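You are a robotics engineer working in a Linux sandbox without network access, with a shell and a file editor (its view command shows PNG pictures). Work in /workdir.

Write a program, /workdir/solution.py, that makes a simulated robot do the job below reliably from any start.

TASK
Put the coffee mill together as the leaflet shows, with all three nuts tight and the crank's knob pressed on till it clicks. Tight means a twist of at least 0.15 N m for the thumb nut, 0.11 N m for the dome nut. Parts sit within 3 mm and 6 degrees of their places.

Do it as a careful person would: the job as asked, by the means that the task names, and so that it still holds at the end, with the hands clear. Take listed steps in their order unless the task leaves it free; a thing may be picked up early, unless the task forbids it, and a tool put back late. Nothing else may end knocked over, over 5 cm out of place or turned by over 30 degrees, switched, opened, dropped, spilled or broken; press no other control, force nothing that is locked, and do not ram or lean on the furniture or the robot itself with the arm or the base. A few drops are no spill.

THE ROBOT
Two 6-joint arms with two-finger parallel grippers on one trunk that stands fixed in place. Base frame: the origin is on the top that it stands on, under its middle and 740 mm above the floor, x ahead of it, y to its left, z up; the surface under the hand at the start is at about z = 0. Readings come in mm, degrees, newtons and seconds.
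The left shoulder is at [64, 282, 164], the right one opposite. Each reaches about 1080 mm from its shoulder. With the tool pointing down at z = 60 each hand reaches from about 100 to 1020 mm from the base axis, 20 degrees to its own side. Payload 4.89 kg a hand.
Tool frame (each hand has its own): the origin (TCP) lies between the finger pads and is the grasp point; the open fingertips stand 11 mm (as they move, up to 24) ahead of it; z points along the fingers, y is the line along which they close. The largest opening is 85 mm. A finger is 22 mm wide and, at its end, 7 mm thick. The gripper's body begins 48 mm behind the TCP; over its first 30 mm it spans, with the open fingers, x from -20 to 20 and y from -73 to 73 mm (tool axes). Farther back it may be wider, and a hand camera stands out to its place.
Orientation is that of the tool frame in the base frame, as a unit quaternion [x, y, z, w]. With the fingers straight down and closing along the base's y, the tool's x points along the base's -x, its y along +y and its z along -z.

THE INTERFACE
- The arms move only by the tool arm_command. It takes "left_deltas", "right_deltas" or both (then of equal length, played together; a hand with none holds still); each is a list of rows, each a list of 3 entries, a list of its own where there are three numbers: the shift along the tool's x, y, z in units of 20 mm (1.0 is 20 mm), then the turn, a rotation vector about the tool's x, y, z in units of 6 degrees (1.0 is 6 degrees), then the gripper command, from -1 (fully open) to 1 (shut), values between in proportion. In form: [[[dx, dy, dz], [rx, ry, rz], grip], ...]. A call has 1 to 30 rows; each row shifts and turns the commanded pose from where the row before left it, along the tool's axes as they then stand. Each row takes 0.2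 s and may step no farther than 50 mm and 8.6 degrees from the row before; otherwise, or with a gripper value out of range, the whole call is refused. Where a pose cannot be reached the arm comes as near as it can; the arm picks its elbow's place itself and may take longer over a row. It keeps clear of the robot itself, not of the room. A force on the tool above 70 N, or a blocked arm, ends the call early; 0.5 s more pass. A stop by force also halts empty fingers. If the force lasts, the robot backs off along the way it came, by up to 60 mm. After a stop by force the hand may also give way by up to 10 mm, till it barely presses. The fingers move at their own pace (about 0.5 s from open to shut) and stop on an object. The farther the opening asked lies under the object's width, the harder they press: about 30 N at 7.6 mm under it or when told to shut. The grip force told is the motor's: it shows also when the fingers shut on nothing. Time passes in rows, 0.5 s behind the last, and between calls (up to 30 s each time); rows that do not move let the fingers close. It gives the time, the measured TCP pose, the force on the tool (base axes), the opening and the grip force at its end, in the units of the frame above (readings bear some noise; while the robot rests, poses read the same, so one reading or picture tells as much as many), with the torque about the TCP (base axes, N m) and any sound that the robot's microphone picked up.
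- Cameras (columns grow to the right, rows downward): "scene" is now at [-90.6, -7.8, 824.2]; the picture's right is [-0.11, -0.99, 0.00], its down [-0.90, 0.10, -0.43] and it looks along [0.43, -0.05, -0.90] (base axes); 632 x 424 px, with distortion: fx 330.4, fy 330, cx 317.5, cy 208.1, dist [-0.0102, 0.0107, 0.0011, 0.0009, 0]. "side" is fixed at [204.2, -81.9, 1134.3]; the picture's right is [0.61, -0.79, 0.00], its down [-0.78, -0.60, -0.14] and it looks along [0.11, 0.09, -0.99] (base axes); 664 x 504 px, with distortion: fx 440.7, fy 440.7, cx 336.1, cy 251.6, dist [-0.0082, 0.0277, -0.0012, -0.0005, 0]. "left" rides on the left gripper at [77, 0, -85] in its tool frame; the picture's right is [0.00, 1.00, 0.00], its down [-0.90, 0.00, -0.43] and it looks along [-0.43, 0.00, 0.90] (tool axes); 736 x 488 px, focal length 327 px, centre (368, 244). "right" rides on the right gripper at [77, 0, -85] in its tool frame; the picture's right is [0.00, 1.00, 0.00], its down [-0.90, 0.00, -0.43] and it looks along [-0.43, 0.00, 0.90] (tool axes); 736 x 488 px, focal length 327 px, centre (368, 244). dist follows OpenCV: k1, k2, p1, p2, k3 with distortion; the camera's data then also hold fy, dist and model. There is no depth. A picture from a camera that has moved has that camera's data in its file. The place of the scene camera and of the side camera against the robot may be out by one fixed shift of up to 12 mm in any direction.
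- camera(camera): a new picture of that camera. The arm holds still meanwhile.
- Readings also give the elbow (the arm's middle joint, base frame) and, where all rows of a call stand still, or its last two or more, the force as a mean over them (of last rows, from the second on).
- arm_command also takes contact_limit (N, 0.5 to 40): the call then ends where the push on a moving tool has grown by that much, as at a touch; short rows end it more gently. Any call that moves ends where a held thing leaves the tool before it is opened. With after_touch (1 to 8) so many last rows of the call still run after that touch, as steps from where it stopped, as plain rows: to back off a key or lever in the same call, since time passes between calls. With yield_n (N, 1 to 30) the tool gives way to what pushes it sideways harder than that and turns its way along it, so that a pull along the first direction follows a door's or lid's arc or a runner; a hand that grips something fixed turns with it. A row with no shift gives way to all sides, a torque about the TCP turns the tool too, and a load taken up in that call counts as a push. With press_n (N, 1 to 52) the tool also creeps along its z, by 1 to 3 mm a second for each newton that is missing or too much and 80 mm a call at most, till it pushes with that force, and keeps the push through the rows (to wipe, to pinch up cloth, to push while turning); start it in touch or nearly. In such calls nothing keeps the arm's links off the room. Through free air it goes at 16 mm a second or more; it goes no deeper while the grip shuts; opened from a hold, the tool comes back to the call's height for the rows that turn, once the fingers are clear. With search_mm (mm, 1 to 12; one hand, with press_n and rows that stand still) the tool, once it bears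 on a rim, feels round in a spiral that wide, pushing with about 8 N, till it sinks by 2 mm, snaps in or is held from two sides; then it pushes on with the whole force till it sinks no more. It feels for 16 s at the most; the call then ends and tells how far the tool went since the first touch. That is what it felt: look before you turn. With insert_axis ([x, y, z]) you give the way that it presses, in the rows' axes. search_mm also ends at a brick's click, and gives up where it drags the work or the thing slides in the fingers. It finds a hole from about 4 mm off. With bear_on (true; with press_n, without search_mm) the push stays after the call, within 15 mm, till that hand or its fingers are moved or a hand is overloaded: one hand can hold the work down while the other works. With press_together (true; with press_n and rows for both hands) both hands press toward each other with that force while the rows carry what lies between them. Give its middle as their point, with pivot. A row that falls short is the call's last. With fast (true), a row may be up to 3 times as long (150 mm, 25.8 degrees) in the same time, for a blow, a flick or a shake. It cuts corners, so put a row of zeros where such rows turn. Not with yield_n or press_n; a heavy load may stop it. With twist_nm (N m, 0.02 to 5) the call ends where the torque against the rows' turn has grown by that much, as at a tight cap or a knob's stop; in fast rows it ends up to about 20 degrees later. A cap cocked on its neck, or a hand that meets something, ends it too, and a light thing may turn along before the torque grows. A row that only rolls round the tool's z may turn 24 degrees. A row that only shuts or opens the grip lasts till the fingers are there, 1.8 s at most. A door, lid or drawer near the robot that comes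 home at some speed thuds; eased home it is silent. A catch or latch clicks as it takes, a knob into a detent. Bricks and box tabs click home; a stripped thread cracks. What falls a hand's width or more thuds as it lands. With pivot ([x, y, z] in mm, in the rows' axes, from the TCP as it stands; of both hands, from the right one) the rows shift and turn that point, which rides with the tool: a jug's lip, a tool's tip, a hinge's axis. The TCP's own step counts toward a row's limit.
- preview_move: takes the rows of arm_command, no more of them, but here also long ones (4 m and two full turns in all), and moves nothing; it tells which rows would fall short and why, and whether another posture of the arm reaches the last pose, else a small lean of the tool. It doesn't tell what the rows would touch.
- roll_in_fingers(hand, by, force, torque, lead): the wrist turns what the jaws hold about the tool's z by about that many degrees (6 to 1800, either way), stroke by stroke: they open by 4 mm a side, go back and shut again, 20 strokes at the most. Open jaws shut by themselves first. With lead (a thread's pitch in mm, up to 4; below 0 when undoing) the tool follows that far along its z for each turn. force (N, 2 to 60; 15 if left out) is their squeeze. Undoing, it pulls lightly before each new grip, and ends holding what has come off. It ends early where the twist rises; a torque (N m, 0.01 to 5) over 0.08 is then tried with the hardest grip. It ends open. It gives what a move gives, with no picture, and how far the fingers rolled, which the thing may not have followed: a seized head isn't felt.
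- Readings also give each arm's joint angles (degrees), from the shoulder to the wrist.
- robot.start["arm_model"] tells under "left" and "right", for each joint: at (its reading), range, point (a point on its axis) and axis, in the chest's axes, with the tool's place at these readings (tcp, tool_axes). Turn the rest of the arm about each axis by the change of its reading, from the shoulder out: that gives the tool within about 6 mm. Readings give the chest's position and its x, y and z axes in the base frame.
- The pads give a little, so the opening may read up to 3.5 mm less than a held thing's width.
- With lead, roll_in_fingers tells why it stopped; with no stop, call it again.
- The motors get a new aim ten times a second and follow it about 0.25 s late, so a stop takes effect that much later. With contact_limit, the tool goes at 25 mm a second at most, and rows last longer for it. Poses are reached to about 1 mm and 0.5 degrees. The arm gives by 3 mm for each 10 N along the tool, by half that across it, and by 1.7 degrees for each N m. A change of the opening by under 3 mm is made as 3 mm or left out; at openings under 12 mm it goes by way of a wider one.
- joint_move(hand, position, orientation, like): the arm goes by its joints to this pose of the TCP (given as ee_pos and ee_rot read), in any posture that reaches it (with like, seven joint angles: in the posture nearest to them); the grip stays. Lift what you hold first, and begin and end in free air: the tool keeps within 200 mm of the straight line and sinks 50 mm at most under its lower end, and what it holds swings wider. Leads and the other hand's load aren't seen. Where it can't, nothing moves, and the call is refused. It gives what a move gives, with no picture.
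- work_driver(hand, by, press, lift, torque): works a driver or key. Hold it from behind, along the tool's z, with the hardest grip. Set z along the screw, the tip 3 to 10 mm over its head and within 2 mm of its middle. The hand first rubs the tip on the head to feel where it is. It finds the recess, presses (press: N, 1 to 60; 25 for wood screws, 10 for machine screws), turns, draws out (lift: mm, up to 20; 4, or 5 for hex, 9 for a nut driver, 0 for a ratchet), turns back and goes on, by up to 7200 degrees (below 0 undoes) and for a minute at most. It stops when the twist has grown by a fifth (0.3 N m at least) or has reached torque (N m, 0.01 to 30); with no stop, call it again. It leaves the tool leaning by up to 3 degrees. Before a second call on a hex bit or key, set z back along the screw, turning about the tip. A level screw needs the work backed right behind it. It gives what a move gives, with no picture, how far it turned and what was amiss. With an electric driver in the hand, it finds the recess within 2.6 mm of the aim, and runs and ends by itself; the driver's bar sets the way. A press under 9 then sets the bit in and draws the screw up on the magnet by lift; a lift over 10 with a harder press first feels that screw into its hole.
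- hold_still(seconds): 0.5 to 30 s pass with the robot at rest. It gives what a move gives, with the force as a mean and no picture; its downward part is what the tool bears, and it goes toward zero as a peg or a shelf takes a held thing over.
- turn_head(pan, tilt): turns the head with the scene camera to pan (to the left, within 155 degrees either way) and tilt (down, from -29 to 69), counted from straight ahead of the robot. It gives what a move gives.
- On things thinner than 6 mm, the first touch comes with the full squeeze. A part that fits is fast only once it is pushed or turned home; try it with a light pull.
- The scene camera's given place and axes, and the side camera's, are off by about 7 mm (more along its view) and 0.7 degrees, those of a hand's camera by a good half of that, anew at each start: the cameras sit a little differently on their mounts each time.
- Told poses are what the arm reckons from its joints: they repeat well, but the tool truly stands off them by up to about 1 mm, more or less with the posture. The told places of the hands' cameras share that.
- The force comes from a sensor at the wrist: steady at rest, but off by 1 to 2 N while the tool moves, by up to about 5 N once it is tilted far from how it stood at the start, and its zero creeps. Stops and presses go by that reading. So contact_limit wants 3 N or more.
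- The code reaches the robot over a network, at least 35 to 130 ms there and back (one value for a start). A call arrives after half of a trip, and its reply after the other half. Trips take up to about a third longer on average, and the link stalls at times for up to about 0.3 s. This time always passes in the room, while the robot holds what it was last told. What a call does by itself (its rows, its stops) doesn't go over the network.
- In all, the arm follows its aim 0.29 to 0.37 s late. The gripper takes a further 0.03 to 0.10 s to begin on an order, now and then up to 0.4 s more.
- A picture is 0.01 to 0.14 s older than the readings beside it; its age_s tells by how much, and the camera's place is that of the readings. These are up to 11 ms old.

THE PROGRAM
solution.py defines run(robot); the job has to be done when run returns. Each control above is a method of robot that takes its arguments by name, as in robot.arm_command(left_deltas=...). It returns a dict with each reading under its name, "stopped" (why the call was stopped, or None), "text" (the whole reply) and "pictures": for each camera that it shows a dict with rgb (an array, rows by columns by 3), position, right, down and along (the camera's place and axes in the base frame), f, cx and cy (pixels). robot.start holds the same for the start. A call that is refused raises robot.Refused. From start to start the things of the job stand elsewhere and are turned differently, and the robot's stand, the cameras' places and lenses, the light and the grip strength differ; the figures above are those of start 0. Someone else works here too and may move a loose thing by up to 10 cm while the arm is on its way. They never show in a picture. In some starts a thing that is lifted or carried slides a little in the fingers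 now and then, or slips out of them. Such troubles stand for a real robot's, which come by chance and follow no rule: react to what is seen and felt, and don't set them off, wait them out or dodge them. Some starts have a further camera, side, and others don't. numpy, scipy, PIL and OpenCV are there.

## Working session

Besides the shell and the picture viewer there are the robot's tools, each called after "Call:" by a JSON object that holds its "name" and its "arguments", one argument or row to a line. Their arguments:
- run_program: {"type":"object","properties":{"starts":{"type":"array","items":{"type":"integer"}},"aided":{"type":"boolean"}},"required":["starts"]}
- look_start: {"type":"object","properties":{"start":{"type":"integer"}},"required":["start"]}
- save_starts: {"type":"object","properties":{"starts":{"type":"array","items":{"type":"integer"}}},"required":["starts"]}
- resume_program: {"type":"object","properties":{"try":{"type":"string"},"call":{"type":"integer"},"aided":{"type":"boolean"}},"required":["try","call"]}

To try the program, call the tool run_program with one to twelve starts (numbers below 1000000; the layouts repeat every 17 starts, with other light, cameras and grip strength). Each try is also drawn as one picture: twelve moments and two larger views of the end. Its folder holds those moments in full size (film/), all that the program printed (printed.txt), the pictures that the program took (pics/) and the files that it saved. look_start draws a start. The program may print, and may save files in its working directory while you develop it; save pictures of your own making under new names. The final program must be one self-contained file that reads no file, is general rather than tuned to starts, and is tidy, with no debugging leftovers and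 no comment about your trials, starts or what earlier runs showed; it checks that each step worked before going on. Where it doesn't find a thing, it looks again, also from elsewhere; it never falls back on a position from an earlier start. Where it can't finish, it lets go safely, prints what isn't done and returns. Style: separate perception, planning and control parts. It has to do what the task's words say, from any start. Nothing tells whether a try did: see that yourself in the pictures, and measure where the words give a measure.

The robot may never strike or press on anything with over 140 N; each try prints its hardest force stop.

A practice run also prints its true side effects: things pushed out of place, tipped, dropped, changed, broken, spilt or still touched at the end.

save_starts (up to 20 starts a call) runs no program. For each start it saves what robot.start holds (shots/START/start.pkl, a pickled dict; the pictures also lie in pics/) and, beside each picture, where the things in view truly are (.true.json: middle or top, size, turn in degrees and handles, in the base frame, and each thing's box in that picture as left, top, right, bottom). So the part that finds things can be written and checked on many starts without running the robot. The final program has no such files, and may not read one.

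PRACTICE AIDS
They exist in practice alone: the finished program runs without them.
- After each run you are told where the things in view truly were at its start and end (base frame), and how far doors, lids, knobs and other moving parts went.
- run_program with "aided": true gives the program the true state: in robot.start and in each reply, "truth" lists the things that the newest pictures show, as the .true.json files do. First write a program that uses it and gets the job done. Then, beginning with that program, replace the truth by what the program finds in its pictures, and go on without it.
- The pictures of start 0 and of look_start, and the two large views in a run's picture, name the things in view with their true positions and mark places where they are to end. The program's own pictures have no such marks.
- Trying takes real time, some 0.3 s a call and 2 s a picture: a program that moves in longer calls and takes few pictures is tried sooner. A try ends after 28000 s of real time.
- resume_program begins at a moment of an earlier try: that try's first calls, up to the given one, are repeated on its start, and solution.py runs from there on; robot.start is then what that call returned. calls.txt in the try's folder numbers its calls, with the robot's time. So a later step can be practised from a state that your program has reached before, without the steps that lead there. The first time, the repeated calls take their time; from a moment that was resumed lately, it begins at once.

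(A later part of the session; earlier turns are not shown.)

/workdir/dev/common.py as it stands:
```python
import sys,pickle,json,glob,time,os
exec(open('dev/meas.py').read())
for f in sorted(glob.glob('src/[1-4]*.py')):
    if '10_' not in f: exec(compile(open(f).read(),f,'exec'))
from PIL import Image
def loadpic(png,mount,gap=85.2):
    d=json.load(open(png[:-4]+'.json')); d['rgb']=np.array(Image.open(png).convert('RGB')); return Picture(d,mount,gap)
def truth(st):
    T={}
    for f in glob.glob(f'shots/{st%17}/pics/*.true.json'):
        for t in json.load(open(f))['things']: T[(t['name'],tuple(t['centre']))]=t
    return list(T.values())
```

```bash
cd /workdir && cat src/65_scout.py; sed -n 1,250p src/70_job.py
```

```text
class Scout(Workshop):
    """Finds the parts on the table, at first and whenever one has gone astray."""
    STATIONS = [(460, -400, 60), (420, -280, 30), (380, 80, -30), (460, -160, 60), (260, -160, 150), (260, -340, 120)]
    CLOSER = [(x, y) for y in range(-440, 441, 220) for x in ((160, 320, 470) if abs(y) < 300 else (300, 470))]
    TABLE = (0, -600), (640, 600)

    def snap(self, arm):
        """A picture in which it is known what the robot's own limbs hide."""
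        other, picture = self.other(arm), arm.look()
        picture.limbs = Limbs(np.vstack([Room.MAST, arm.kinematics.links(arm.joints)[:6],
                                         other.kinematics.links(other.joints)]))
        return picture

    def survey(self):
        """Pictures of the whole table from high above, by both hands."""
        pictures = []
        for arm in sorted(self.arms, key=lambda arm: arm.parked):
            for x, y, yaw in self.STATIONS:
                pose = tool_pose((x, arm.kinematics.side * y, 330), arm.kinematics.side * yaw, -25)
                self.travel(arm, pose, None if self.load(arm) else 85)
                pictures.append(self.snap(arm))
        return pictures

    def look_over(self, places):
        """A picture of each of these places that a hand can get over, from nearer by."""
        pictures = []
        for place in places:
            options = [(tool_pose((*place, z), yaw, lean) @ shift(back), abs(lean + 25) / 20 + z / 60 + back / 60)
                       for z in (230, 320) for yaw in range(0, 360, 30) for lean, back in ((-25, 0), (0, 0), (0, 120))]
            arm = self.go_to_any(options, 85)
            if arm:
                pictures.append(self.snap(arm))
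        return pictures

    def look_round(self, arm, point):
        """Three pictures with the open hand over a point, the wrist turned between them."""
        middle = arm.kinematics.solve(tool_pose(point, 90 * arm.kinematics.side))
        if middle is None:
            raise StepFailed(f"the {arm.hand} arm does not reach {np.round(point)}")
        pictures = []
        for spin in np.array([-70, 0, 70]) * (-1 if arm.joints[5] > 0 else 1):
            self.travel(arm, arm.kinematics.frames(np.r_[middle[:5], spin])[5], 85)
            pictures.append(arm.look())
        return pictures

    def discover(self, kinds, overview):
        """Adds a part of each of these kinds to the things; looks again from nearer by for those not seen."""
        for again in (False, True):
            overview, missing = Overview(self.look_over(self.CLOSER), *self.TABLE) if again else overview, []
            for kind in kinds:
                pose = overview.find(kind, self.things, kind.usual_rest)
                if pose is None:
                    missing.append(kind)
                else:
                    self.things.append(Thing(kind, pose))
            if not missing:
                return
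            kinds = missing
        raise StepFailed("not found: " + ", ".join(kind.name for kind in kinds))

    def explore(self):
        """Finds all parts, and whatever else stands on the table."""
        self.things, self.fixed = [], Room.round_robot(TALL)
        for arm in self.arms:
            arm.move(raised(arm.aim, max(0.0, arm.parking[2, 3] - arm.aim[2, 3])), arm.parking)
        pictures = self.survey()
        for arm in self.arms:
            calibrate_on_fingers([picture for picture in pictures if picture.mount is arm.mount])
        self.discover([CASE], Overview(pictures, *self.TABLE))
        self.fixed = Room.round_robot(obstacle_heights(pictures, self.things, Room.CHART))
        self.calibrate()
        self.discover(KINDS[1:], Overview(pictures, *self.TABLE))
        self.fixed = Room.round_robot(obstacle_heights(pictures, self.things, Room.CHART))
        self.depth = max(self.depth, *(thing.pose[0, 3] + 75 for thing in self.things))

    def calibrate(self):
        """Learns how each hand's camera sits, from the case seen at three turns of the wrist."""
        case = self.one(CASE)
        for arm in sorted(self.arms, key=lambda arm: arm.parked):
            pictures = self.look_round(arm, (*case.pose[:2, 3], 210))
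            calibrate_on_fingers(pictures)
            if not self.spot(case, pictures, 10):
                raise StepFailed("the case is no longer in its place")
            pose = calibrate_on_solid(pictures, CASE.solid, case.pose, [])
            case.local = flat_pose(*pose[:2, 3], yaw_of(pose), pose[2, 3])

    def find_opening(self):
        """Looks at the case from the side, to tell the face with the drawer's opening from the opposite one."""
        case, contrasts = self.one(CASE), {}
        for flip in (0, 180):
            face = case.pose @ turn("z", flip) @ shift(y=-58)
            options = [(face @ turn("z", bearing) @ tool_pose((0, -away, z), 90, lean), abs(bearing) / 20 + z / 50)
                       for bearing in range(-45, 46, 15) for away, z in ((130, 165), (90, 165), (150, 230))
                       for lean in (0, 15)]
            arm = self.go_to_any(options, 85)
            if arm:
                picture = arm.look()
                self.spot(case, [picture], 6)
                contrasts[flip] = lintel_contrast(picture, case.pose @ turn("z", flip))
        if not contrasts:
            raise StepFailed("no hand can look at the case's front or back")
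        case.local = case.local @ turn("z", max((0, 180), key=lambda flip: contrasts.get(flip, 0.1)))

    def find_again(self, thing):
        """Looks for a part round its last place, then all over the table, and takes note of others that have moved."""
        place = np.clip(thing.pose[:2, 3], *self.TABLE)
        searches = [(lambda: self.look_over(place + [(-50, -60), (60, 0), (-50, 60)]), (place - 170, place + 170)),
                    (self.survey, self.TABLE), (lambda: self.look_over(self.CLOSER), self.TABLE)]
        for look, (low, high) in searches:
            overview = Overview(look(), low, high)
            moved = [part for part in self.things if part is not thing and part.holder is None
                     and np.all((low < part.pose[:2, 3]) & (part.pose[:2, 3] < high))
                     and overview.pictures and not self.spot(part, overview.pictures, 6)]
            for part in [thing] + moved if overview.pictures else ():
                self.locate(part, overview, moved)
            if not thing.astray:
                return
        raise StepFailed(f"the {thing.kind.name} is nowhere to be seen")

    def locate(self, thing, overview, doubtful):
        group, before = self.group(thing), thing.pose
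        known = [part for part in self.things if part not in group and part.holder not in self.arms
                 and not (part in doubtful and part.kind is not thing.kind)]
        fitted = [(part.kind.solid, inverse(before) @ part.pose) for part in group[1:]]
        pose = overview.find(thing.kind, known, thing.kind.rests_toward(before)[-1], fitted)
        if pose is not None:
            flipped = thing.kind is CASE and abs(wrap(yaw_of(pose) - yaw_of(before))) > 90
            thing.local, thing.astray = pose @ turn("z", 180 * flipped), False


class Seat(typing.NamedTuple):
    """Where a part goes: its poses in the frame of its `base`, the grasps for it and the heights to look from.

    Let go, the part may stand `proud` of its seat until it is pressed home, or `sag` until it is clamped.
    """
    poses: list
    grasps: list
    looks: tuple = ()
    base: Kind = CASE
    proud: float = 0.0
    sag: np.ndarray = np.eye(4)


def spun(pose, angles=range(0, 360, 15)):
    return [pose @ turn("z", angle) for angle in angles]


SEATS = {
    DRAWER: Seat([shift(0, -18, 15)], [Grasp(wall.turned(), -20, 0, 2) for wall in DRAWER.pinches[:2]]),
    SHAFT: Seat(spun(shift(z=62)), [Grasp(SHAFT.pinches[0])], (34,)),
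    RING: Seat(spun(shift(z=79.5), (0, 180)), [Grasp(RING.pinches[0], -21, 0, -9)], (112, 20)),
    HOPPER: Seat(spun(shift(z=86.5), (-20, 0, 20, 160, 180, 200)), [Grasp(p) for p in HOPPER.pinches], (106, 26)),
    BRIDGE: Seat(spun(shift(z=130), (0, 180)), [Grasp(BRIDGE.pinches[0])], (64, 24)),
    THUMB_NUT: Seat(spun(shift(55, 0, 139)), [Grasp(THUMB_NUT.pinches[0])], (28, 16)),
    BUSH: Seat(spun(shift(z=139)), [Grasp(BUSH.pinches[0])], (54,)),
    WHEEL: Seat(spun(shift(z=148)), [Grasp(WHEEL.pinches[0])], (45,)),
    CRANK: Seat([flat_pose(0, 0, 90, 158)], [Grasp(CRANK.pinches[0]), Grasp(CRANK.pinches[0].turned())], (36, 25),
                sag=shift(z=0.5) @ turn("y", 6.5)),
    DOME_NUT: Seat(spun(shift(z=170)), [Grasp(DOME_NUT.pinches[0])], (26, 15)),
    KNOB: Seat(spun(shift(85, 0, 10)), [Grasp(KNOB.pinches[0])], (34, 23), CRANK, proud=2.5),
}
STUDS = [SEATS[THUMB_NUT]._replace(poses=spun(shift(x, 0, 139))) for x in (55, -55)]
CRANK_HOLDS = [Grasp(Pinch((85, 0, 1), 20, 9, 180 + swing, slack=22, cost=abs(swing) / 60), lean, 2, 6)
               for swing in (0, 14, -14) for lean in (58, 66)]
CRANK_TURNS = [Grasp(CRANK.pinches[1]), Grasp(CRANK.pinches[1].turned())]


def drawer_lane(case_pose):
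    """Where the drawer is held before the case, and the shifts that the hand makes from there."""
    steps = [(0, 82, 0), (44, -15, 50), (-44, -15, 50), (44, 55, 0), (-44, 55, 0)]
    return [(case_pose @ shift(0, -138, 16), 0.0)], [case_pose[:3, :3] @ step for step in steps]


class Assembly(Scout):
    """The leaflet's steps."""

    def spot_mill(self, pictures, within=4):
        """Measures where the mill stands and, once the crank is on, which way that points."""
        case, crank = self.one(CASE), self.one(CRANK)
        if not (self.spot(case, pictures, within) or self.spot(case, pictures, 14)):
            raise Lost(case, "is no longer in its place")
        if crank.holder is case:
            group = self.group(crank)
            match = Match([(part.kind.solid, part.pose) for part in group], case.pose, pictures, self.scenery(group))
            spread = (0.3, 0.3, 1.0, 0, 0, 2)
            known = copy.copy(match).refine(spread).rate()
            match.scan(0, 0, 0, 0, 0, np.arange(-180, 180, 1.5)).refine(spread).rate()
            match = match if match.support > known.support + 0.12 else known
            crank.local = turn("z", yaw_of(inverse(case.pose) @ match.frame)) @ crank.local

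    def inspect(self):
        """Measures the mill from above."""
        place = self.one(CASE).pose[:2, 3]
        arm = self.go_to_any([(tool_pose((*place, 250), yaw, lean), abs(lean) / 10)
                              for yaw in range(0, 360, 15) for lean in (0, 20, -20, 40)])
        if arm is None:
            raise StepFailed("no hand can get over the mill")
        self.spot_mill([arm.look()], 8)

    # -- case and drawer ------------------------------------------------------

    def choose_stand(self):
        """A pose for the case at which the mill can be built, and the parts that have to make way first."""
        case = self.one(CASE)
        loose = [thing for thing in self.things if thing is not case]
        movable = functools.cache(lambda thing: self.errand(thing, loose).within_reach())
        for pose, in_the_way in itertools.islice(stands(case, loose, self.room(self.things)), 600):
            room = self.room(in_the_way + [case, self.one(DRAWER)])
            reaches = self.reaches(room)
            works = [Stop([(pose @ place, 0.0) for place in SEATS[kind].poses[::3]], room, reaches)
                     .holds(SEATS[kind].grasps[0]) for kind in (RING, THUMB_NUT, KNOB)]
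            if any(sum(min(hold[0] for hold in holds) < 1.5 for holds in work.values()) < 2 for work in works):
                continue
            places, way = drawer_lane(pose)
            lane = Stop(places, room, reaches, way)
            if not any(hold[0] < 1.5 for grasp in SEATS[DRAWER].grasps
                       for holds in lane.holds(grasp).values() for hold in holds):
                continue
            mill = [Thing(CASE, pose)] + [Thing(kind, pose @ SEATS[kind].poses[0]) for kind in (HOPPER, CRANK)]
            in_the_way += [thing for thing in loose if thing not in in_the_way
                           and np.linalg.norm(thing.pose[:2, 3] - pose[:2, 3]) < 190
                           and not self.errand(thing, self.things, mill).within_reach()]
            if all(map(movable, in_the_way)) and (np.allclose(pose, case.footing) or self.case_move(pose, in_the_way)):
                return pose, in_the_way
        raise StepFailed("there is no place for the case with room for the drawer before it")

    def case_move(self, pose, without=()):
        errand = self.errand(self.one(CASE), without)
        return cheapest_transfer(errand.here, errand.stop([(pose, 0.0)]), CASE.grasps[:12])

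    def place_case(self):
        """Stands the case where both hands reach it, with a free lane before its opening."""
        case = self.one(CASE)
        pose, in_the_way = self.choose_stand()
        self.reserved = [Thing(CASE, pose), Thing(DRAWER, pose @ shift(y=-138))]
        for thing in in_the_way:
            self.move_aside(thing)
        if not np.allclose(pose, case.footing):
            plan = self.case_move(pose)
            if plan is None:
                raise StepFailed("no hand can move the case")
            self.carry(case, plan)
            self.inspect()

    def fit_drawer(self):
        """Slides the drawer most of the way in by its side wall, then pushes it home by its knob."""
        case, drawer, seat = self.one(CASE), self.one(DRAWER), SEATS[DRAWER]
        if drawer.holder is not case:
            self.find_opening()
            self.place_case()
            self.slide_drawer(case, drawer, seat)
        reaches = self.reaches(self.room())
        pushes = [(arm, [case.pose @ tool_pose((0, y, 32), yaw, lean) @ shift(z=-Gripper.tip(0))
                         for y in (drawer.local[1, 3] - 87, -93)])
                  for arm in self.arms for yaw, lean in ((-90, -20), (-90, -35), (90, 30))]
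        efforts = [reaches[arm].effort(way + [raised(way[0], 60)])[0] + arm.parked for arm, way in pushes]
        arm, (start, end) = pushes[np.argmin(efforts + np.arange(len(pushes)) % 3)]
        self.travel(arm, start, 0)
        for _ in range(3):
            if arm.feel(end, force=10.0, step=3.0) or np.linalg.norm(arm.pose[:3, 3] - end[:3, 3]) < 5:
                break
        arm.move(shift(*case.pose[:3, 1] * -14) @ arm.aim, raised(start, 70))
        drawer.local = seat.poses[0]
        picture = arm.look()
        self.spot_mill([picture], 6)
        match = Match([(DRAWER.solid, drawer.pose)], drawer.pose, [picture], self.scenery([drawer]))
        match.scan(0, np.arange(-50, 2.1, 1.0), 0, 0, 0, 0).refine((0.5, 2, 0.5, 0, 0, 0.5)).rate()
        out = -(inverse(drawer.pose) @ match.pose)[1, 3]
        if out > 2:
            drawer.local = drawer.local @ shift(y=-out)
            raise StepFailed(f"the drawer still stands {out:.0f} mm out")
        self.reserved = []

    def slide_drawer(self, case, drawer, seat):
        arm = self.fetch(drawer, seat.grasps, *drawer_lane(case.pose)).arm

        def at(y, z):
            return case.pose @ shift(0, y, z) @ inverse(drawer.local)

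        self.travel(arm, at(-140, 22))
        for lift in (16, 17, 15):
            picture = arm.look()
            self.gauge_carried(arm, picture)
            self.spot_mill([picture])
            arm.feel(at(-140, lift), at(-135, lift))
            arm.feel(at(-132, lift), at(-58, lift), force=7.0)
            if (inverse(case.pose) @ drawer.pose)[1, 3] > -80:
                self.release(arm, case, case.pose @ shift(0, (inverse(case.pose) @ drawer.pose)[1, 3], 15))
                arm.move(shift(*case.pose[:3, :3] @ (0, -12, 40)) @ arm.aim)
                return
            arm.move(at(-140, lift), at(-140, 22))
            self.check_hold(arm)
        raise StepFailed("the drawer does not go into its opening")

    # -- parts that are set on from above -------------------------------------

    def bring(self, thing, seat, costs=None):
        """Fetches the part and holds it over its seat; returns the arm and the chosen pose on the seat."""
        base = self.one(seat.base)
        places = [(base.pose @ pose, cost) for pose, cost in zip(seat.poses, costs or itertools.repeat(0.0))]
        plan = self.fetch(thing, seat.grasps, places, [(0, 0, seat.looks[0])])
        self.travel(plan.arm, raised(plan.goal, seat.looks[0]) @ inverse(thing.local))
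        return plan.arm, inverse(base.pose) @ plan.goal

    def over(self, arm, seat, place, height):
        """The tool pose that holds the part at a height over its seat."""
        return raised(self.one(seat.base).pose @ place, height) @ inverse(self.load(arm).local)

    def standoff(self, arm, seat, place):
        """How far the held part is above its seat."""
        self.check_hold(arm)
        return (inverse(self.one(seat.base).pose @ place) @ self.load(arm).pose)[2, 3]

    def measure(self, arm, pictures=(), strict=False):
        """Measures the held part and the mill; with `strict`, a part that has slid has to be taken anew."""
        picture = arm.look()
        slid = self.gauge_carried(arm, picture)
        self.spot_mill([*pictures, picture])
        if slid and strict:
            raise StepFailed(f"the {self.load(arm).kind.name} has slid in the fingers")
        return picture

    def lower(self, arm, seat, place, pictures=(), strict=False):
        """Lowers the part, correcting at each height to look from, till it meets something; returns its standoff."""
        for upper, under in zip(seat.looks, seat.looks[1:] + (-6,)):
            self.measure(arm, pictures, strict)
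            if not arm.feel(self.over(arm, seat, place, upper - 2), self.over(arm, seat, place, under), force=4.0):
                break
        return self.standoff(arm, seat, place)

    def leave(self, arm, thing, seat, place):
        """Lets go of a part that sits on the mill, and checks in a picture that it stays."""
        thing.holder, thing.local = self.one(seat.base), place @ seat.sag
        arm.jaws(arm.grasp.opening)
        arm.move(raised(arm.aim, 60))
        picture = arm.look()
        self.spot_mill([picture])
        match = Match([(thing.kind.solid, thing.pose)], thing.pose, [picture], self.scenery([thing]))
        if match.scan(*[np.arange(-2, 2.1, 1.0)] * 2, 0, 0, 0, 0).rate().support < 0.15 and match.share > 0.2:
            raise Lost(thing, "has not stayed in its place")

    def fit(self, kind, seat=None, costs=None):
        """Sets a part on its seat; where it hangs up, feels round for the way down, and else tries anew."""
        thing, seat = self.one(kind), seat or SEATS[kind]
        if thing.holder is not None:
            return
        arm, place = self.bring(thing, seat, costs)
        for attempt, swing in enumerate((0, 0, 15, -15) if kind is CRANK else (0, 0, 0)):
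            aim = place @ turn("z", swing)
            gap = self.lower(arm, seat, aim)
            if gap > 2.5 + seat.proud:
                arm.press(10, search_mm=2 + min(attempt, 2))
                gap = self.standoff(arm, seat, aim)
            if gap < 2.5 + seat.proud + attempt / 2:
                return self.leave(arm, thing, seat, aim)
            arm.move(raised(arm.aim, max(0, seat.looks[0] - gap)))
        raise StepFailed(f"the {kind.name} stays {gap:.0f} mm above its seat")

    def fit_crank(self):
        """Sets the crank on the shaft's square, pointing sideways so that a hand can hold it later."""
        case, seat = self.one(CASE), SEATS[CRANK]
        if self.one(CRANK).holder is case:
            return
        pictures = self.look_round(min(self.arms, key=lambda arm: arm.parked), (*case.pose[:2, 3], 190))
        self.spot_mill(pictures)
        angle = square_angle(case.pose @ SEATS[SHAFT].poses[0], pictures, self.scenery())
        poses = spun(seat.poses[0], angle + np.arange(0, 360, 90))
        costs = [0.0 if self.crank_holds(case.pose @ pose) else 3.0 for pose in poses]
        self.fit(CRANK, seat._replace(poses=poses), costs)

    def level_crank(self, swing=0.0):
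        """The pose of the fitted crank if it is lifted level and swung on by some degrees."""
        return self.one(CASE).pose @ flat_pose(0, 0, yaw_of(self.one(CRANK).local) + swing, SEATS[CRANK].poses[0][2, 3])

    def crank_holds(self, pose):
        """The ways, best first, as (cost, arm, grasp), to hold the crank while the other hand turns the dome nut."""
        room, found = self.room(self.group(self.one(CASE))), []
        reaches = self.reaches(room)
```

```bash
cd /workdir && sed -n 250,500p src/70_job.py; cat dev/hooks.py dev/exp7.py
```

```text
        reaches = self.reaches(room)
        for arm, grasp in itertools.product(self.arms, CRANK_HOLDS):
            turner = self.other(arm).kinematics
            joints = turner.solve(tool_pose((*pose[:2, 3], 205), 90 * turner.side))
            if joints is not None and room.crowding([pose @ grasp.tool], grasp.opening)[0] < np.inf:
                sweep = np.vstack([turner.links(np.r_[joints[:5], spin]) for spin in range(-160, 161, 20)])
                tool = pose @ grasp.tool
                cost = max(Reach(arm.kinematics, sweep, room).effort([tool])[0],
                           reaches[arm].effort([tool, raised(tool, 50)])[0])
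                found.append((cost + grasp.cost - CRANK_HOLDS[0].cost, arm, grasp))
        return sorted((hold for hold in found if hold[0] < 2.8), key=lambda hold: hold[0])

    def turn_crank(self, angle):
        """Turns the crank by its arm till it points along `angle` in the case's frame."""
        crank = self.one(CRANK)

        def swings():
            left = wrap(angle - yaw_of(crank.local))
            return np.linspace(0, left, 2 + int(abs(left) / 7))

        for _ in range(5):
            if abs(swings()[-1]) < 1.2:
                return
            reaches = self.reaches(self.room())
            arcs = [(arm, grasp, *reaches[arm].stretch([self.level_crank(swing) @ grasp.tool for swing in swings()]))
                    for arm in self.arms for grasp in CRANK_TURNS]
            arm, grasp, count, _ = max(arcs, key=lambda arc: arc[2] - (arc[3] + 0.5 * arc[0].parked) / 10)
            if count < 2:
                break
            self.travel(arm, raised(crank.pose @ grasp.tool, 55), grasp.opening)
            self.spot_mill([arm.look()])
            self.grip(arm, crank, grasp, crank.pose @ grasp.tool, 50)
            hold, steps = inverse(crank.pose) @ arm.aim, swings()[:count]
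            arm.play([self.level_crank(swing) @ hold for swing in steps])
            crank.local = turn("z", steps[-1]) @ crank.local
            arm.jaws(grasp.opening)
            arm.move(raised(arm.aim, 70))
            self.spot_mill([arm.look()])
        raise StepFailed("the crank does not come to point as the leaflet shows")

    # -- nuts and knob --------------------------------------------------------

    def start_nut(self, arm, nut, seat, place):
        """Sets the held nut on its stud and turns it under a light push till a light pull shows that it has caught."""
        for attempt in range(3):
            first = self.measure(arm, strict=True)
            swing = -Arm.STROKE / 2 - arm.wound
            arm.spin(swing, 0)
            place, free = place @ turn("z", -swing), arm.force[2]
            gap = self.lower(arm, seat, place, [first], strict=True)
            if attempt:
                arm.press(6, search_mm=2)
            axis = flat_pose(*nut.pose[:2, 3])
            arm.press(4, [axis @ turn("z", -part) @ inverse(axis) @ arm.aim for part in np.linspace(0, Arm.STROKE, 40)])
            self.check_hold(arm)
            place, seated = place @ turn("z", -Arm.STROKE), arm.pose
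            arm.move(raised(seated, 4.2))
            if arm.force[2] < free - 3 or not arm.feel(raised(seated, max(8.0, seat.looks[0] - gap)), step=2.0):
                arm.move(seated)
                return nut.hand_to(self.one(CASE))
        raise StepFailed(f"the {nut.kind.name} does not catch on its thread")

    def return_to_nut(self, arm, nut, seat):
        """Brings the open fingers round a nut that has caught on its stud."""
        def at():
            return flat_pose(*nut.pose[:2, 3], 90 * arm.kinematics.side, nut.pose[2, 3]) @ seat.grasps[0].tool

        self.travel(arm, raised(at(), 40), seat.grasps[0].opening, alone=False)
        self.spot_mill([arm.look()])
        arm.feel(raised(at(), 35), at(), force=8.0)

    def tighten(self, arm, nut, seat, torque):
        """Runs down a nut that the fingers are at, in long strokes while it turns freely, and tightens it."""
        grasp = arm.grasp = seat.grasps[0]

        def centred():
            return nut.pose @ turn("z", tool_yaw(arm.aim) - tool_yaw(nut.pose)) @ grasp.tool

        for _ in range(10):
            nut.local = flat_pose(*nut.local[:2, 3], z=nut.local[2, 3])
            arm.spin(-Arm.STROKE / 2 - arm.wound, grasp.width + 10, centred())
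            free = arm.spin(Arm.STROKE, 0, twist_nm=0.06)
            if arm.gap < grasp.width - 6:
                raise Lost(nut, "has come off its stud")
            nut.local[2, 3] = max(seat.poses[0][2, 3], nut.local[2, 3] - (arm.wound + Arm.STROKE / 2) / 360)
            if not free:
                break
        arm.spin(-75 - arm.wound, grasp.width + 10, centred())
        for _ in range(4):
            arm.roll(1800, force=15, torque=torque, lead=1.0)
            if "torque asked" in arm.text:
                nut.local = seat.poses[0]
                arm.jaws(grasp.opening)
                arm.move(raised(arm.aim, 60))
                return
        raise StepFailed(f"the {nut.kind.name} does not come tight")

    def fit_thumb_nut(self, seat):
        stud = self.one(CASE).pose @ seat.poses[0]
        nuts = [(np.linalg.norm((stud - thing.pose)[:2, 3]), thing) for thing in self.things if thing.kind is THUMB_NUT]
        _, nut = min((pair for pair in nuts if pair[1].holder is None or pair[0] < 20), key=lambda pair: pair[0])
        if nut.holder is None:
            arm, place = self.bring(nut, seat)
            self.start_nut(arm, nut, seat, place)
        else:
            arm = min(self.arms, key=lambda arm: arm.parked)
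            self.return_to_nut(arm, nut, seat)
        self.tighten(arm, nut, seat, 0.22)

    def fit_dome_nut(self):
        """One hand keeps the crank from turning, loosely so that it can rise level; the other screws the nut on."""
        case, crank, nut, seat = self.one(CASE), self.one(CRANK), self.one(DOME_NUT), SEATS[DOME_NUT]
        if not self.crank_holds(self.level_crank()):
            swings = (swing for swing in sorted(range(-180, 180, 15), key=abs)
                      if all(self.crank_holds(self.level_crank(swing + play)) for play in (-4, 4)))
            self.turn_crank(yaw_of(crank.local) + next(swings, 0))
        holds = self.crank_holds(self.level_crank())
        if not holds:
            raise StepFailed("no hand can hold the crank")
        _, holder, grasp = holds[0]
        arm, place = self.other(holder), None
        if nut.holder is None:
            places = [(case.pose @ pose, 0.0) for pose in seat.poses]
            place = inverse(case.pose) @ self.fetch(nut, seat.grasps, places, [(0, 0, 100)], [arm]).goal
            self.travel(arm, self.over(arm, seat, place, 60))
            self.measure(arm, strict=True)
        self.travel(holder, raised(self.level_crank() @ grasp.tool, 45), grasp.opening)
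        self.grip(holder, crank, grasp, self.level_crank() @ grasp.tool, 40)
        holder.jaws(grasp.width + 3.5)
        if place is None:
            self.return_to_nut(arm, nut, seat)
        else:
            self.travel(arm, self.over(arm, seat, place, seat.looks[0]), alone=False)
            self.start_nut(arm, nut, seat, place)
        self.tighten(arm, nut, seat, 0.17)
        crank.hand_to(case, self.level_crank())
        holder.jaws(grasp.opening)
        self.travel(arm, arm.parking, alone=False)
        self.inspect()

    def fit_knob(self):
        """Sets the knob on the crank's pin and presses on its top with shut fingers, ever harder, till it clicks."""
        knob = self.one(KNOB)
        if knob.holder is None:
            for arm in self.arms:
                arm.sounds = []
            self.fit(KNOB)
        if any(arm.heard("snap", "click") for arm in self.arms):
            return

        def over_top(height, yaw):
            return tool_pose(apply(knob.pose, (0, 0, KNOB.solid.high[2] + Gripper.tip(0) + height)), yaw)

        arm = self.go_to_any([(over_top(25, yaw), 0.0) for yaw in range(0, 360, 15)], 0)
        if arm is None:
            raise StepFailed("no hand can get over the knob")
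        self.spot_mill([arm.look()])
        if arm.feel(over_top(20, tool_yaw(arm.aim)), over_top(-10, tool_yaw(arm.aim)), force=4.0):
            raise Lost(knob, "is not on the crank's pin")
        for force in (14, 24, 34, 44, 52, 52):
            arm.press(force, [arm.aim] * 5)
            if arm.heard("snap", "click"):
                break
        arm.move(raised(arm.aim, 50))
        if not arm.heard("snap", "click"):
            raise StepFailed("the knob does not click")
        self.spot_mill([arm.look()])

    # -- the whole job --------------------------------------------------------

    def steps(self):
        """The job as (name, action) pairs, in the leaflet's order."""
        def setting(*kinds):
            return [(f"fit the {kind.name}", functools.partial(self.fit, kind)) for kind in kinds]

        aligning = functools.partial(self.turn_crank, yaw_of(SEATS[CRANK].poses[0]))
        return [("find the parts", self.explore), ("put in the drawer", self.fit_drawer),
                *setting(SHAFT, RING, HOPPER, BRIDGE),
                ("tighten the first thumb nut", functools.partial(self.fit_thumb_nut, STUDS[0])),
                ("tighten the second thumb nut", functools.partial(self.fit_thumb_nut, STUDS[1])),
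                *setting(BUSH, WHEEL), ("fit the crank", self.fit_crank), ("tighten the dome nut", self.fit_dome_nut),
                ("turn the crank as the leaflet shows", aligning), ("press on the knob", self.fit_knob),
                ("check the crank's direction", aligning)]

    def persist(self, action, tries=7):
        """Runs a step till it works out, with a recovery after each failure."""
        for attempt in range(tries):
            try:
                if attempt:
                    self.recover()
                action()
                return self.choose_parking()
            except StepFailed as trouble:
                if attempt == tries - 1:
                    raise
                print(f"Trying again: {trouble}.")

    def withdraw(self):
        """Opens fingers that are shut on a fitted part; if both hands are at work, parks them, the upper first."""
        for arm in self.arms:
            if not self.load(arm) and arm.opening < arm.gap - 2:
                arm.jaws(arm.gap + 14)
        if not any(arm.parked for arm in self.arms):
            arm = min(self.arms, key=lambda arm: arm.aim[2, 2])
            self.travel(arm, arm.parking, alone=False)

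    def recover(self):
        """Finds what has gone astray, measures the mill anew and empties the hands."""
        self.withdraw()
        if len(self.things) == len(KINDS):
            for thing in self.things:
                if thing.astray:
                    self.find_again(thing)
            self.inspect()
            for arm in filter(self.load, self.arms):
                self.put_away(arm)

    def let_go(self):
        """Empties and parks both hands, as far as that can be done."""
        with contextlib.suppress(StepFailed):
            self.withdraw()
        for arm in sorted(self.arms, key=lambda arm: arm.parked):
            with contextlib.suppress(StepFailed):
                if self.load(arm):
                    self.put_away(arm)
            with contextlib.suppress(StepFailed):
                if self.load(arm):
                    arm.feel(raised(arm.aim, -arm.aim[2, 3]), force=4.0)
                    self.release(arm)
                if not arm.parked:
                    self.travel(arm, arm.parking, alone=False)


def run(robot):
    assembly = Assembly(robot)
    steps = assembly.steps()
    try:
        while steps:
            assembly.persist(steps[0][1])
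            steps.pop(0)
        print("The coffee mill is put together.")
    except StepFailed as trouble:
        print(f"Stopped: {trouble}. Not done: " + "; ".join(name for name, _ in steps) + ".")
    finally:
        assembly.let_go()


# ---------------------------------------------------------------- DEV ONLY
import pickle, time, base64, re, traceback
NAMES={'coffee mill case':CASE,'grounds drawer':DRAWER,'burr shaft':SHAFT,'ring burr':RING,'copper hopper':HOPPER,'mill bridge':BRIDGE,'nylon bush':BUSH,'setting wheel':WHEEL,'mill crank':CRANK,'thumb nut':THUMB_NUT,'dome nut':DOME_NUT,'crank knob':KNOB}
class Dev:
    calls=0; sup=[]; pics=0; events=[]; shop=None; t=0.0; lines=[]; last=None; truth=None; cpu=time.process_time()
def log(*a):
    s=' '.join(str(x) for x in a); open('log.txt','a').write(f'[{Dev.calls} {Dev.t:.0f}s] {s}\n')
def fmt(v,n=1): return '('+' '.join(f'{x:.{n}f}' for x in np.ravel(v))+')'
class Spy:
    def __init__(s,robot,start=None): s._r=robot; s.start=start or robot.start; s.Refused=robot.Refused
    def __getattr__(s,k):
        f=getattr(s._r,k)
        def call(**kw):
            r=f(**kw); Dev.calls+=1; Dev.t=r.get('time_s',Dev.t)
            if 'truth' in r and k=='camera': Dev.truth=r['truth']
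            if k=='camera': log('camera',kw['camera']); return r
            if k=='preview_move': log('preview',r['text'][:150]); return r
            h=kw.get('hand') or ('left' if 'left_deltas' in kw else 'right'); o={a:(fmt(b,2) if isinstance(b,list) else b) for a,b in kw.items() if 'deltas' not in a and a!='hand'}
            extra=[l for l in r['text'].split('\n') if l.strip() and not re.match(r'(time_s|left_|right_|chest|head pan|(left|right) joints allow|.*joints allow a turn)',l)]
            log(k[:4],h[0],len(kw.get(h+'_deltas',[])),o or '','pos',fmt(r[h+'_ee_pos']),'F',fmt(r[h+'_contact_force']),'M',fmt(r[h+'_moment'],2),'gap',r[h+'_finger_gap'],'|',' / '.join(extra)[:420])
            return r
        return call
def state(shop):
    hold=lambda t:None if t.holder is None else t.holder.hand if isinstance(t.holder,Arm) else t.holder.kind.name
    return [(t.kind.name,hold(t),t.local.copy()) for t in shop.things]
def restore_things(shop,st):
    K={k.name:k for k in KINDS}; shop.things=[Thing(K[n],l.copy()) for n,h,l in st]
    for t,(n,h,l) in zip(shop.things,st): t.holder=None if h is None else shop.one(K[h]) if h in K else shop.arms[HANDS.index(h)]
def checkpoint(shop,tag):
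    d=dict(call=Dev.calls,things=state(shop),arms=[(a.aim,a.opening,a.mount.error,a.parking) for a in shop.arms],model={k:shop.robot.start[k] for k in('arm_model','chest position')},depth=shop.depth,fixed=cv2.imencode('.png',shop.fixed.astype(np.uint16))[1],extra={k:v for k,v in vars(shop).items() if isinstance(v,(int,float,bool,str,np.ndarray)) and k not in('fixed',)})
    pickle.dump(d,open(f'ck_{tag}.pkl','wb')); log('CHECKPOINT',tag)
def resume(cls,robot,blob):
    d=pickle.loads(base64.b64decode(blob)); shop=cls(Spy(robot,{**robot.start,**d['model']})); restore_things(shop,d['things']); Dev.calls=d['call']
    for a,(aim,o,m,pk) in zip(shop.arms,d['arms']): a.aim,a.opening,a.mount.error,a.parking=aim,o,m,pk
    vars(shop).update(d['extra']); shop.fixed=cv2.imdecode(d['fixed'],-1).astype(np.float32); Dev.shop=shop; return shop
_look=Arm.look
def look(arm):
    flush(); p=_look(arm); Dev.last=(p,Dev.calls)
    Dev.events.append(dict(call=Dev.calls,hand=arm.hand,gap=p.gap,mount=arm.mount.error.copy(),before=state(Dev.shop),tools=[a.pose for a in Dev.shop.arms],middle=getattr(arm.grasp,'middle',None),truth=Dev.truth)); return p
Arm.look=look
def flush():
    if Dev.last is not None:
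        Dev.events[-1].update(after=state(Dev.shop),mount=Dev.last[0].mount.error.copy()); Dev.last=None; pickle.dump(Dev.events,open('events.pkl','wb'))
_play=Arm.play
def play(arm,poses,**o): flush(); return _play(arm,poses,**o)
Arm.play=play
def _wrap_measure(name):
    f=getattr(Workshop,name)
    def g(shop,first,*a,**k):
        t=first if isinstance(first,Thing) else shop.load(first); before=t.local.copy(); Dev.sup=[]; r=f(shop,first,*a,**k)
        d=untwist(t.local@inverse(before)); d[:3]=t.local[:3,3]-before[:3,3]
        log('   ',name,t.kind.name,r,'change',fmt(d,2),'at',fmt(t.pose[:3,3]),'sup',*[f'{a:.2f}/{b:.2f}' for a,b in Dev.sup]); return r
    setattr(Workshop,name,g)
_rate=Match.rate
def rate(m): _rate(m); Dev.sup.append((m.support,m.share)); return m
Match.rate=rate
for _n in ('spot','gauge_gripped','gauge_carried'): _wrap_measure(_n)
def from_truth(truth):
    things=[]
    for t in truth:
        k=NAMES.get(t['name'])
        if k is None: continue
        x,y,_=t['centre']; P=flat_pose(x,y,t['yaw'])
        if k is CRANK: P=P@shift(-41.5)
        if k is KNOB: P=P@turn('z',180)
        if t['tilt']>45: P=P@shift(-k.solid.middle[2])@k.rests[1]
        things.append(Thing(k,P))
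    return things
def _wrap_plan():
    f=Workshop.take
    def g(s,thing,p):
        log('TAKE',thing.kind.name,f'{p.arm.hand} cost {p.cost:.1f} lean {p.grasp.lean} touch {p.grasp.touch:.1f} yaw {tool_yaw(p.source@p.grasp.tool):.0f}>{tool_yaw(p.goal@p.grasp.tool):.0f} from {fmt(p.source[:3,3],0)} to {fmt(p.goal[:3,3],0)} cpu {time.process_time()-Dev.cpu:.0f}'); return f(s,thing,p)
    Workshop.take=g
    h=Assembly.standoff
    def k(s,a,*p): r=h(s,a,*p); log('    STANDOFF',s.load(a).kind.name,round(r,1)); return r
    Assembly.standoff=k
_wrap_plan()
_sq=square_angle
def square_angle(*a):
    r=_sq(*a); log('    SQUARE',r); return r
_lv=Assembly.leave
def _leave(s,arm,t,*a):
    try: return _lv(s,arm,t,*a)
    finally: log('    LEAVE',t.kind.name,'sup',*[f'{a:.2f}/{b:.2f}' for a,b in Dev.sup[-3:]],)
Assembly.leave=_leave
_Assembly=Assembly
class Assembly(_Assembly):
    ONLY=None
    def __init__(s,robot): super().__init__(robot if isinstance(robot,Spy) else Spy(robot)); Dev.shop=s
    def steps(s):
        def wrapped(name,f):
            def g():
                try: f()
                except StepFailed as e: log('TROUBLE',e); raise
                except Exception: log(traceback.format_exc()); raise
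                flush(); checkpoint(s,name.split()[-1 if 'nut' not in name else 2]+('2' if 'check' in name or 'turn' in name else ''))
            return name,g
        return [wrapped(*p) for p in (s.ONLY(s) if s.ONLY else super().steps())]
    def recover(s):
        log('RECOVER')
        try: super().recover()
        except StepFailed as e: log('TROUBLE in recovery',e); raise
        except Exception: log(traceback.format_exc()); raise
    def let_go(s): super().let_go(); flush(); print('t',Dev.t,'calls',Dev.calls,'cpu',round(time.process_time()-Dev.cpu))
_find=Overview.find; _weigh=Overview.weigh
def find(o,kind,*a):
    Dev.w=[]; r=_find(o,kind,*a)
    mine=[w for w,p in Dev.w if p is r]; rest=[w for w,p in Dev.w if r is None or np.linalg.norm(apply(p,kind.solid.middle)-apply(r,kind.solid.middle))>25]
    log('    FIND',kind.name,None if r is None else fmt(r[:3,3],0)+f' yaw {tool_yaw(r):.0f} up {r[2,2]:.1f}',fmt(mine,2),'next %.2f'%max(rest+[0]),len(Dev.w)); return r
def weigh(o,*a): r=_weigh(o,*a); Dev.w.append(r); return r
Overview.find=find; Overview.weigh=weigh
_lc=lintel_contrast
def lintel_contrast(p,pose): r=_lc(p,pose); log('    LINTEL yaw %.0f'%yaw_of(pose),'%.3f'%r); return r
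```

```bash
cd /workdir; cat dev/lg.sh dev/evz.py dev/ev.py; ls runs/015_start29
```

```text
#!/bin/bash
# lg.sh run start from to : compact log
grep -vE "camera|Traceback|File |\^\^|~~|^    [a-z]" runs/$1_start$2/log.txt | awk -v a=$3 -v b=$4 '{n=substr($1,2)+0; if(n>=a&&n<=b) print}' | sed -e "s/ M ([^)]*)//; s/ True//; s/-0.00/0/g; s/0.00/0/g; s/.contact_limit./cl/; s/stopped in row/ROW/; s/(right hand)//; s/(left hand)//; s/the force on the tool changed by as much.*/touch/; s/arm_ //; s/ | *$//" | cut -c1-${5:-190}
# evz.py kind run:start:call ... zoomed crops round a kind, plain and with belief (green) and truth (red)
__name__='m'
exec(open('dev/sv.py').read())
kind=[k for k in KINDS if k.name.startswith(sys.argv[1])][0]; tiles=[]; R=float(os.environ.get('R',26))
for a in sys.argv[2:]:
    run,st,c=a.split(':')[:3]; e=load_events(run,st)[int(c)]; p=picture(e); items=placed(e)
    P=min((P for k,P,h in items if k is kind),key=lambda P:np.linalg.norm(P[:3,3]-p.tool[:3,3])); mid=apply(P,kind.solid.middle); c0=p.pixels(mid); r=int(R*p.focal/apply(inverse(p.pose),mid)[2])
    im=cv2.resize(cv2.getRectSubPix(p.rgb,(2*r,2*r),tuple(map(float,c0))),(260,260),interpolation=cv2.INTER_CUBIC); im2=im.copy()
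    for q in p.pixels(apply(P,Sighting(p,kind.solid,P).points)): cv2.circle(im2,tuple(np.round((q-c0+r)*130/r).astype(int)),1,(0,255,0),-1)
    T=[t for t in e['truth'] or [] if NAMES.get(t['name']) is kind]
    for t in T: print(a,'belief',mid.round(1),'truth',t['centre'],'tilt',t['tilt'])
    cv2.putText(im,a,(4,16),0,0.55,(255,255,0),1); tiles.append(np.vstack([im,im2]))
n=6; tiles+=[tiles[0]*0]*(-len(tiles)%n if len(tiles)>n else 0)
Image.fromarray(np.vstack([np.hstack(tiles[i:i+n]) for i in range(0,len(tiles),n)])).save('v/e.png')
# ev.py run start call[:kinds] ... -> v/e.png ; overlays of the program's belief after each look
exec(open('dev/common.py').read())
K={k.name:k for k in KINDS}
def load_events(run,st):
    D=f'runs/{run}_start{st}'; ev=pickle.load(open(D+'/events.pkl','rb'))
    files=sorted(f for f in glob.glob(D+'/pics/*.png') if not os.path.basename(f).startswith('000') and ('left' in f or 'right' in f))
    files=files[-len(ev):]
    for e,f in zip(ev,files): e['file']=f
    return {e['call']:e for e in ev}
def picture(e):
    m=Mount(); m.error=e['mount']; return loadpic(e['file'],m,e['gap'])
def placed(e,which='after'):
    st=e[which]; p=picture(e); tools=dict(zip(HANDS,e['tools'])); tools[e['hand']]=p.tool
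    cs=[(h,l) for n,h,l in st if n=='case']; case=None if not cs else cs[0][1] if cs[0][0] is None else tools[cs[0][0]]@cs[0][1]
    tools['case']=case; tools.update({'crank':case@l for n,h,l in st if n=='crank' and h=='case'})
    return [(K[n],l if h is None else tools[h]@l,h) for n,h,l in st]
def draw(p,items,scale=2,crop=None,color=(0,255,0),every=2):
    im=cv2.resize(p.rgb,None,fx=scale,fy=scale,interpolation=cv2.INTER_CUBIC)[...,::-1].copy()
    for k,(S,P) in enumerate(items):
        s=Sighting(p,S,P,items[:k]+items[k+1:])
        if len(s.points):
            for u in ((p.pixels(apply(P,s.points))+0.5)*scale-0.5)[::every]: cv2.circle(im,(int(round(u[0])),int(round(u[1]))),1,color,-1)
    if crop: x,y,w,h=[int(c*scale) for c in crop]; im=im[y:y+h,x:x+w]
    return im
if __name__=='__main__':
    ims=[]; crop=eval(os.environ.get('CROP','None')); W,H=(736,488) if crop is None else (int(crop[2]*600/crop[3]),600) if len(sys.argv)<5 else (int(crop[2]*450/crop[3]),450)
    for a in sys.argv[1:]:
        run,st,c=a.split(':')[:3]; e=load_events(run,st)[int(c)]; p=picture(e)
        im=draw(p,[] if a.endswith(':n') else [(k.solid,P) for k,P,h in placed(e,'before' if a.endswith(':b') else 'after')],3 if crop else 2,crop)
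        cv2.putText(im,a,(10,40),0,1.2,(0,255,255),2); ims.append(im)
    sheet(ims,min(len(ims),int(os.environ.get('COLS',2))),W,H,'v/e.png')
calls.txt
ck_bridge.pkl
ck_burr.pkl
ck_bush.pkl
ck_crank.pkl
ck_direction2.pkl
ck_dome.pkl
ck_drawer.pkl
ck_first.pkl
ck_hopper.pkl
ck_knob.pkl
ck_parts.pkl
ck_second.pkl
ck_shaft.pkl
ck_shows2.pkl
ck_wheel.pkl
events.pkl
film
film.png
log.txt
pics
printed.txt
solution.py
```

```bash
cd /workdir && grep -n "TROUBLE\|CHECKPOINT\|RECOVER\|TAKE\|LINTEL" runs/015_start29/log.txt | cut -c1-190
```

```text
56:[40 99s] CHECKPOINT parts
61:[43 134s]     LINTEL yaw -79 0.126
62:[43 134s] TAKE bridge left cost 3.1 lean 0 touch 7.5 yaw 15>-0 from (393 86 -0) to (355 -300 0) cpu 63
71:[50 150s] TROUBLE the bridge is not as it seemed: the fingers closed to 0.0 mm on it
72:[50 150s] RECOVER
90:[61 168s]     LINTEL yaw -79 0.122
91:[61 168s] TAKE case left cost 1.5 lean 0 touch 14.0 yaw -79>-165 from (418 -52 -1) to (340 20 0) cpu 68
100:[67 183s] TROUBLE the case slipped out of the fingers
101:[67 183s] RECOVER
119:[78 204s]     LINTEL yaw -78 0.125
120:[78 204s] TAKE case left cost 1.5 lean 0 touch 14.0 yaw -78>-165 from (422 -51 -1) to (340 20 0) cpu 74
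136:[89 228s] TAKE drawer left cost 2.7 lean -20 touch 23.0 yaw 86>105 from (328 240 -0) to (305 153 15) cpu 76
156:[101 253s] TROUBLE the case is no longer in its place
157:[101 253s] RECOVER
187:[120 297s]     LINTEL yaw -166 0.134
191:[122 304s]     LINTEL yaw 14 0.547
192:[122 304s] TAKE case left cost 1.1 lean 0 touch 14.0 yaw 14>30 from (349 -15 -1) to (340 20 0) cpu 85
208:[133 326s] TAKE drawer left cost 1.6 lean -20 touch 23.0 yaw 30>-61 from (352 324 0) to (408 -101 16) cpu 87
230:[149 358s] CHECKPOINT drawer
231:[149 358s] TAKE burr shaft left cost 0.7 lean 0.0 touch 24.0 yaw -60>-31 from (200 -10 -0) to (341 21 62) cpu 88
250:[160 376s] CHECKPOINT shaft
251:[160 376s] TAKE ring burr left cost 2.4 lean -21 touch 7.2 yaw 15>30 from (164 -122 0) to (340 20 79) cpu 90
274:[173 400s] CHECKPOINT burr
275:[173 400s] TAKE hopper left cost 1.0 lean 0.0 touch 15.0 yaw 45>9 from (558 -247 -0) to (340 20 85) cpu 91
299:[187 423s] CHECKPOINT hopper
300:[187 423s] TAKE bridge left cost 3.3 lean 0 touch 7.5 yaw 16>30 from (447 160 -0) to (330 225 0) cpu 94
314:[197 439s] TAKE bridge left cost 1.2 lean 0.0 touch 7.5 yaw 30>30 from (330 225 0) to (341 20 131) cpu 95
337:[210 458s] CHECKPOINT bridge
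338:[210 458s] TAKE thumb nut left cost 1.7 lean 0.0 touch 11.0 yaw 0>30 from (195 171 0) to (388 47 140) cpu 97
372:[234 618s] CHECKPOINT first
373:[234 618s] TAKE thumb nut left cost 1.2 lean 0.0 touch 11.0 yaw -105>165 from (542 337 -0) to (293 -7 140) cpu 100
407:[258 798s] CHECKPOINT second
408:[258 798s] TAKE bush left cost 1.4 lean 0.0 touch 7.5 yaw 0>-46 from (435 192 -0) to (342 20 138) cpu 103
427:[269 816s] CHECKPOINT bush
428:[269 816s] TAKE setting wheel left cost 2.1 lean 0.0 touch 6.5 yaw -105>-106 from (262 -181 -0) to (341 19 148) cpu 105
447:[280 836s] CHECKPOINT wheel
456:[286 848s] TAKE crank right cost 4.8 lean 0.0 touch 7.0 yaw 64>53 from (255 393 0) to (341 19 158) cpu 111
480:[300 878s] CHECKPOINT crank
481:[300 878s] TAKE dome nut right cost 1.4 lean 0.0 touch 8.0 yaw 75>60 from (307 -107 -0) to (342 19 170) cpu 114
571:[365 1091s] CHECKPOINT dome
583:[374 1111s] CHECKPOINT shows2
584:[374 1111s] TAKE knob right cost 5.6 lean -56 touch 10.5 yaw 3>-75 from (383 -208 11) to (355 -125 0) cpu 129
598:[384 1136s] TAKE knob right cost 1.0 lean 0.0 touch 15.0 yaw -45>-48 from (355 -125 0) to (300 92 168) cpu 131
631:[405 1170s] CHECKPOINT knob
632:[405 1170s] CHECKPOINT direction2
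```

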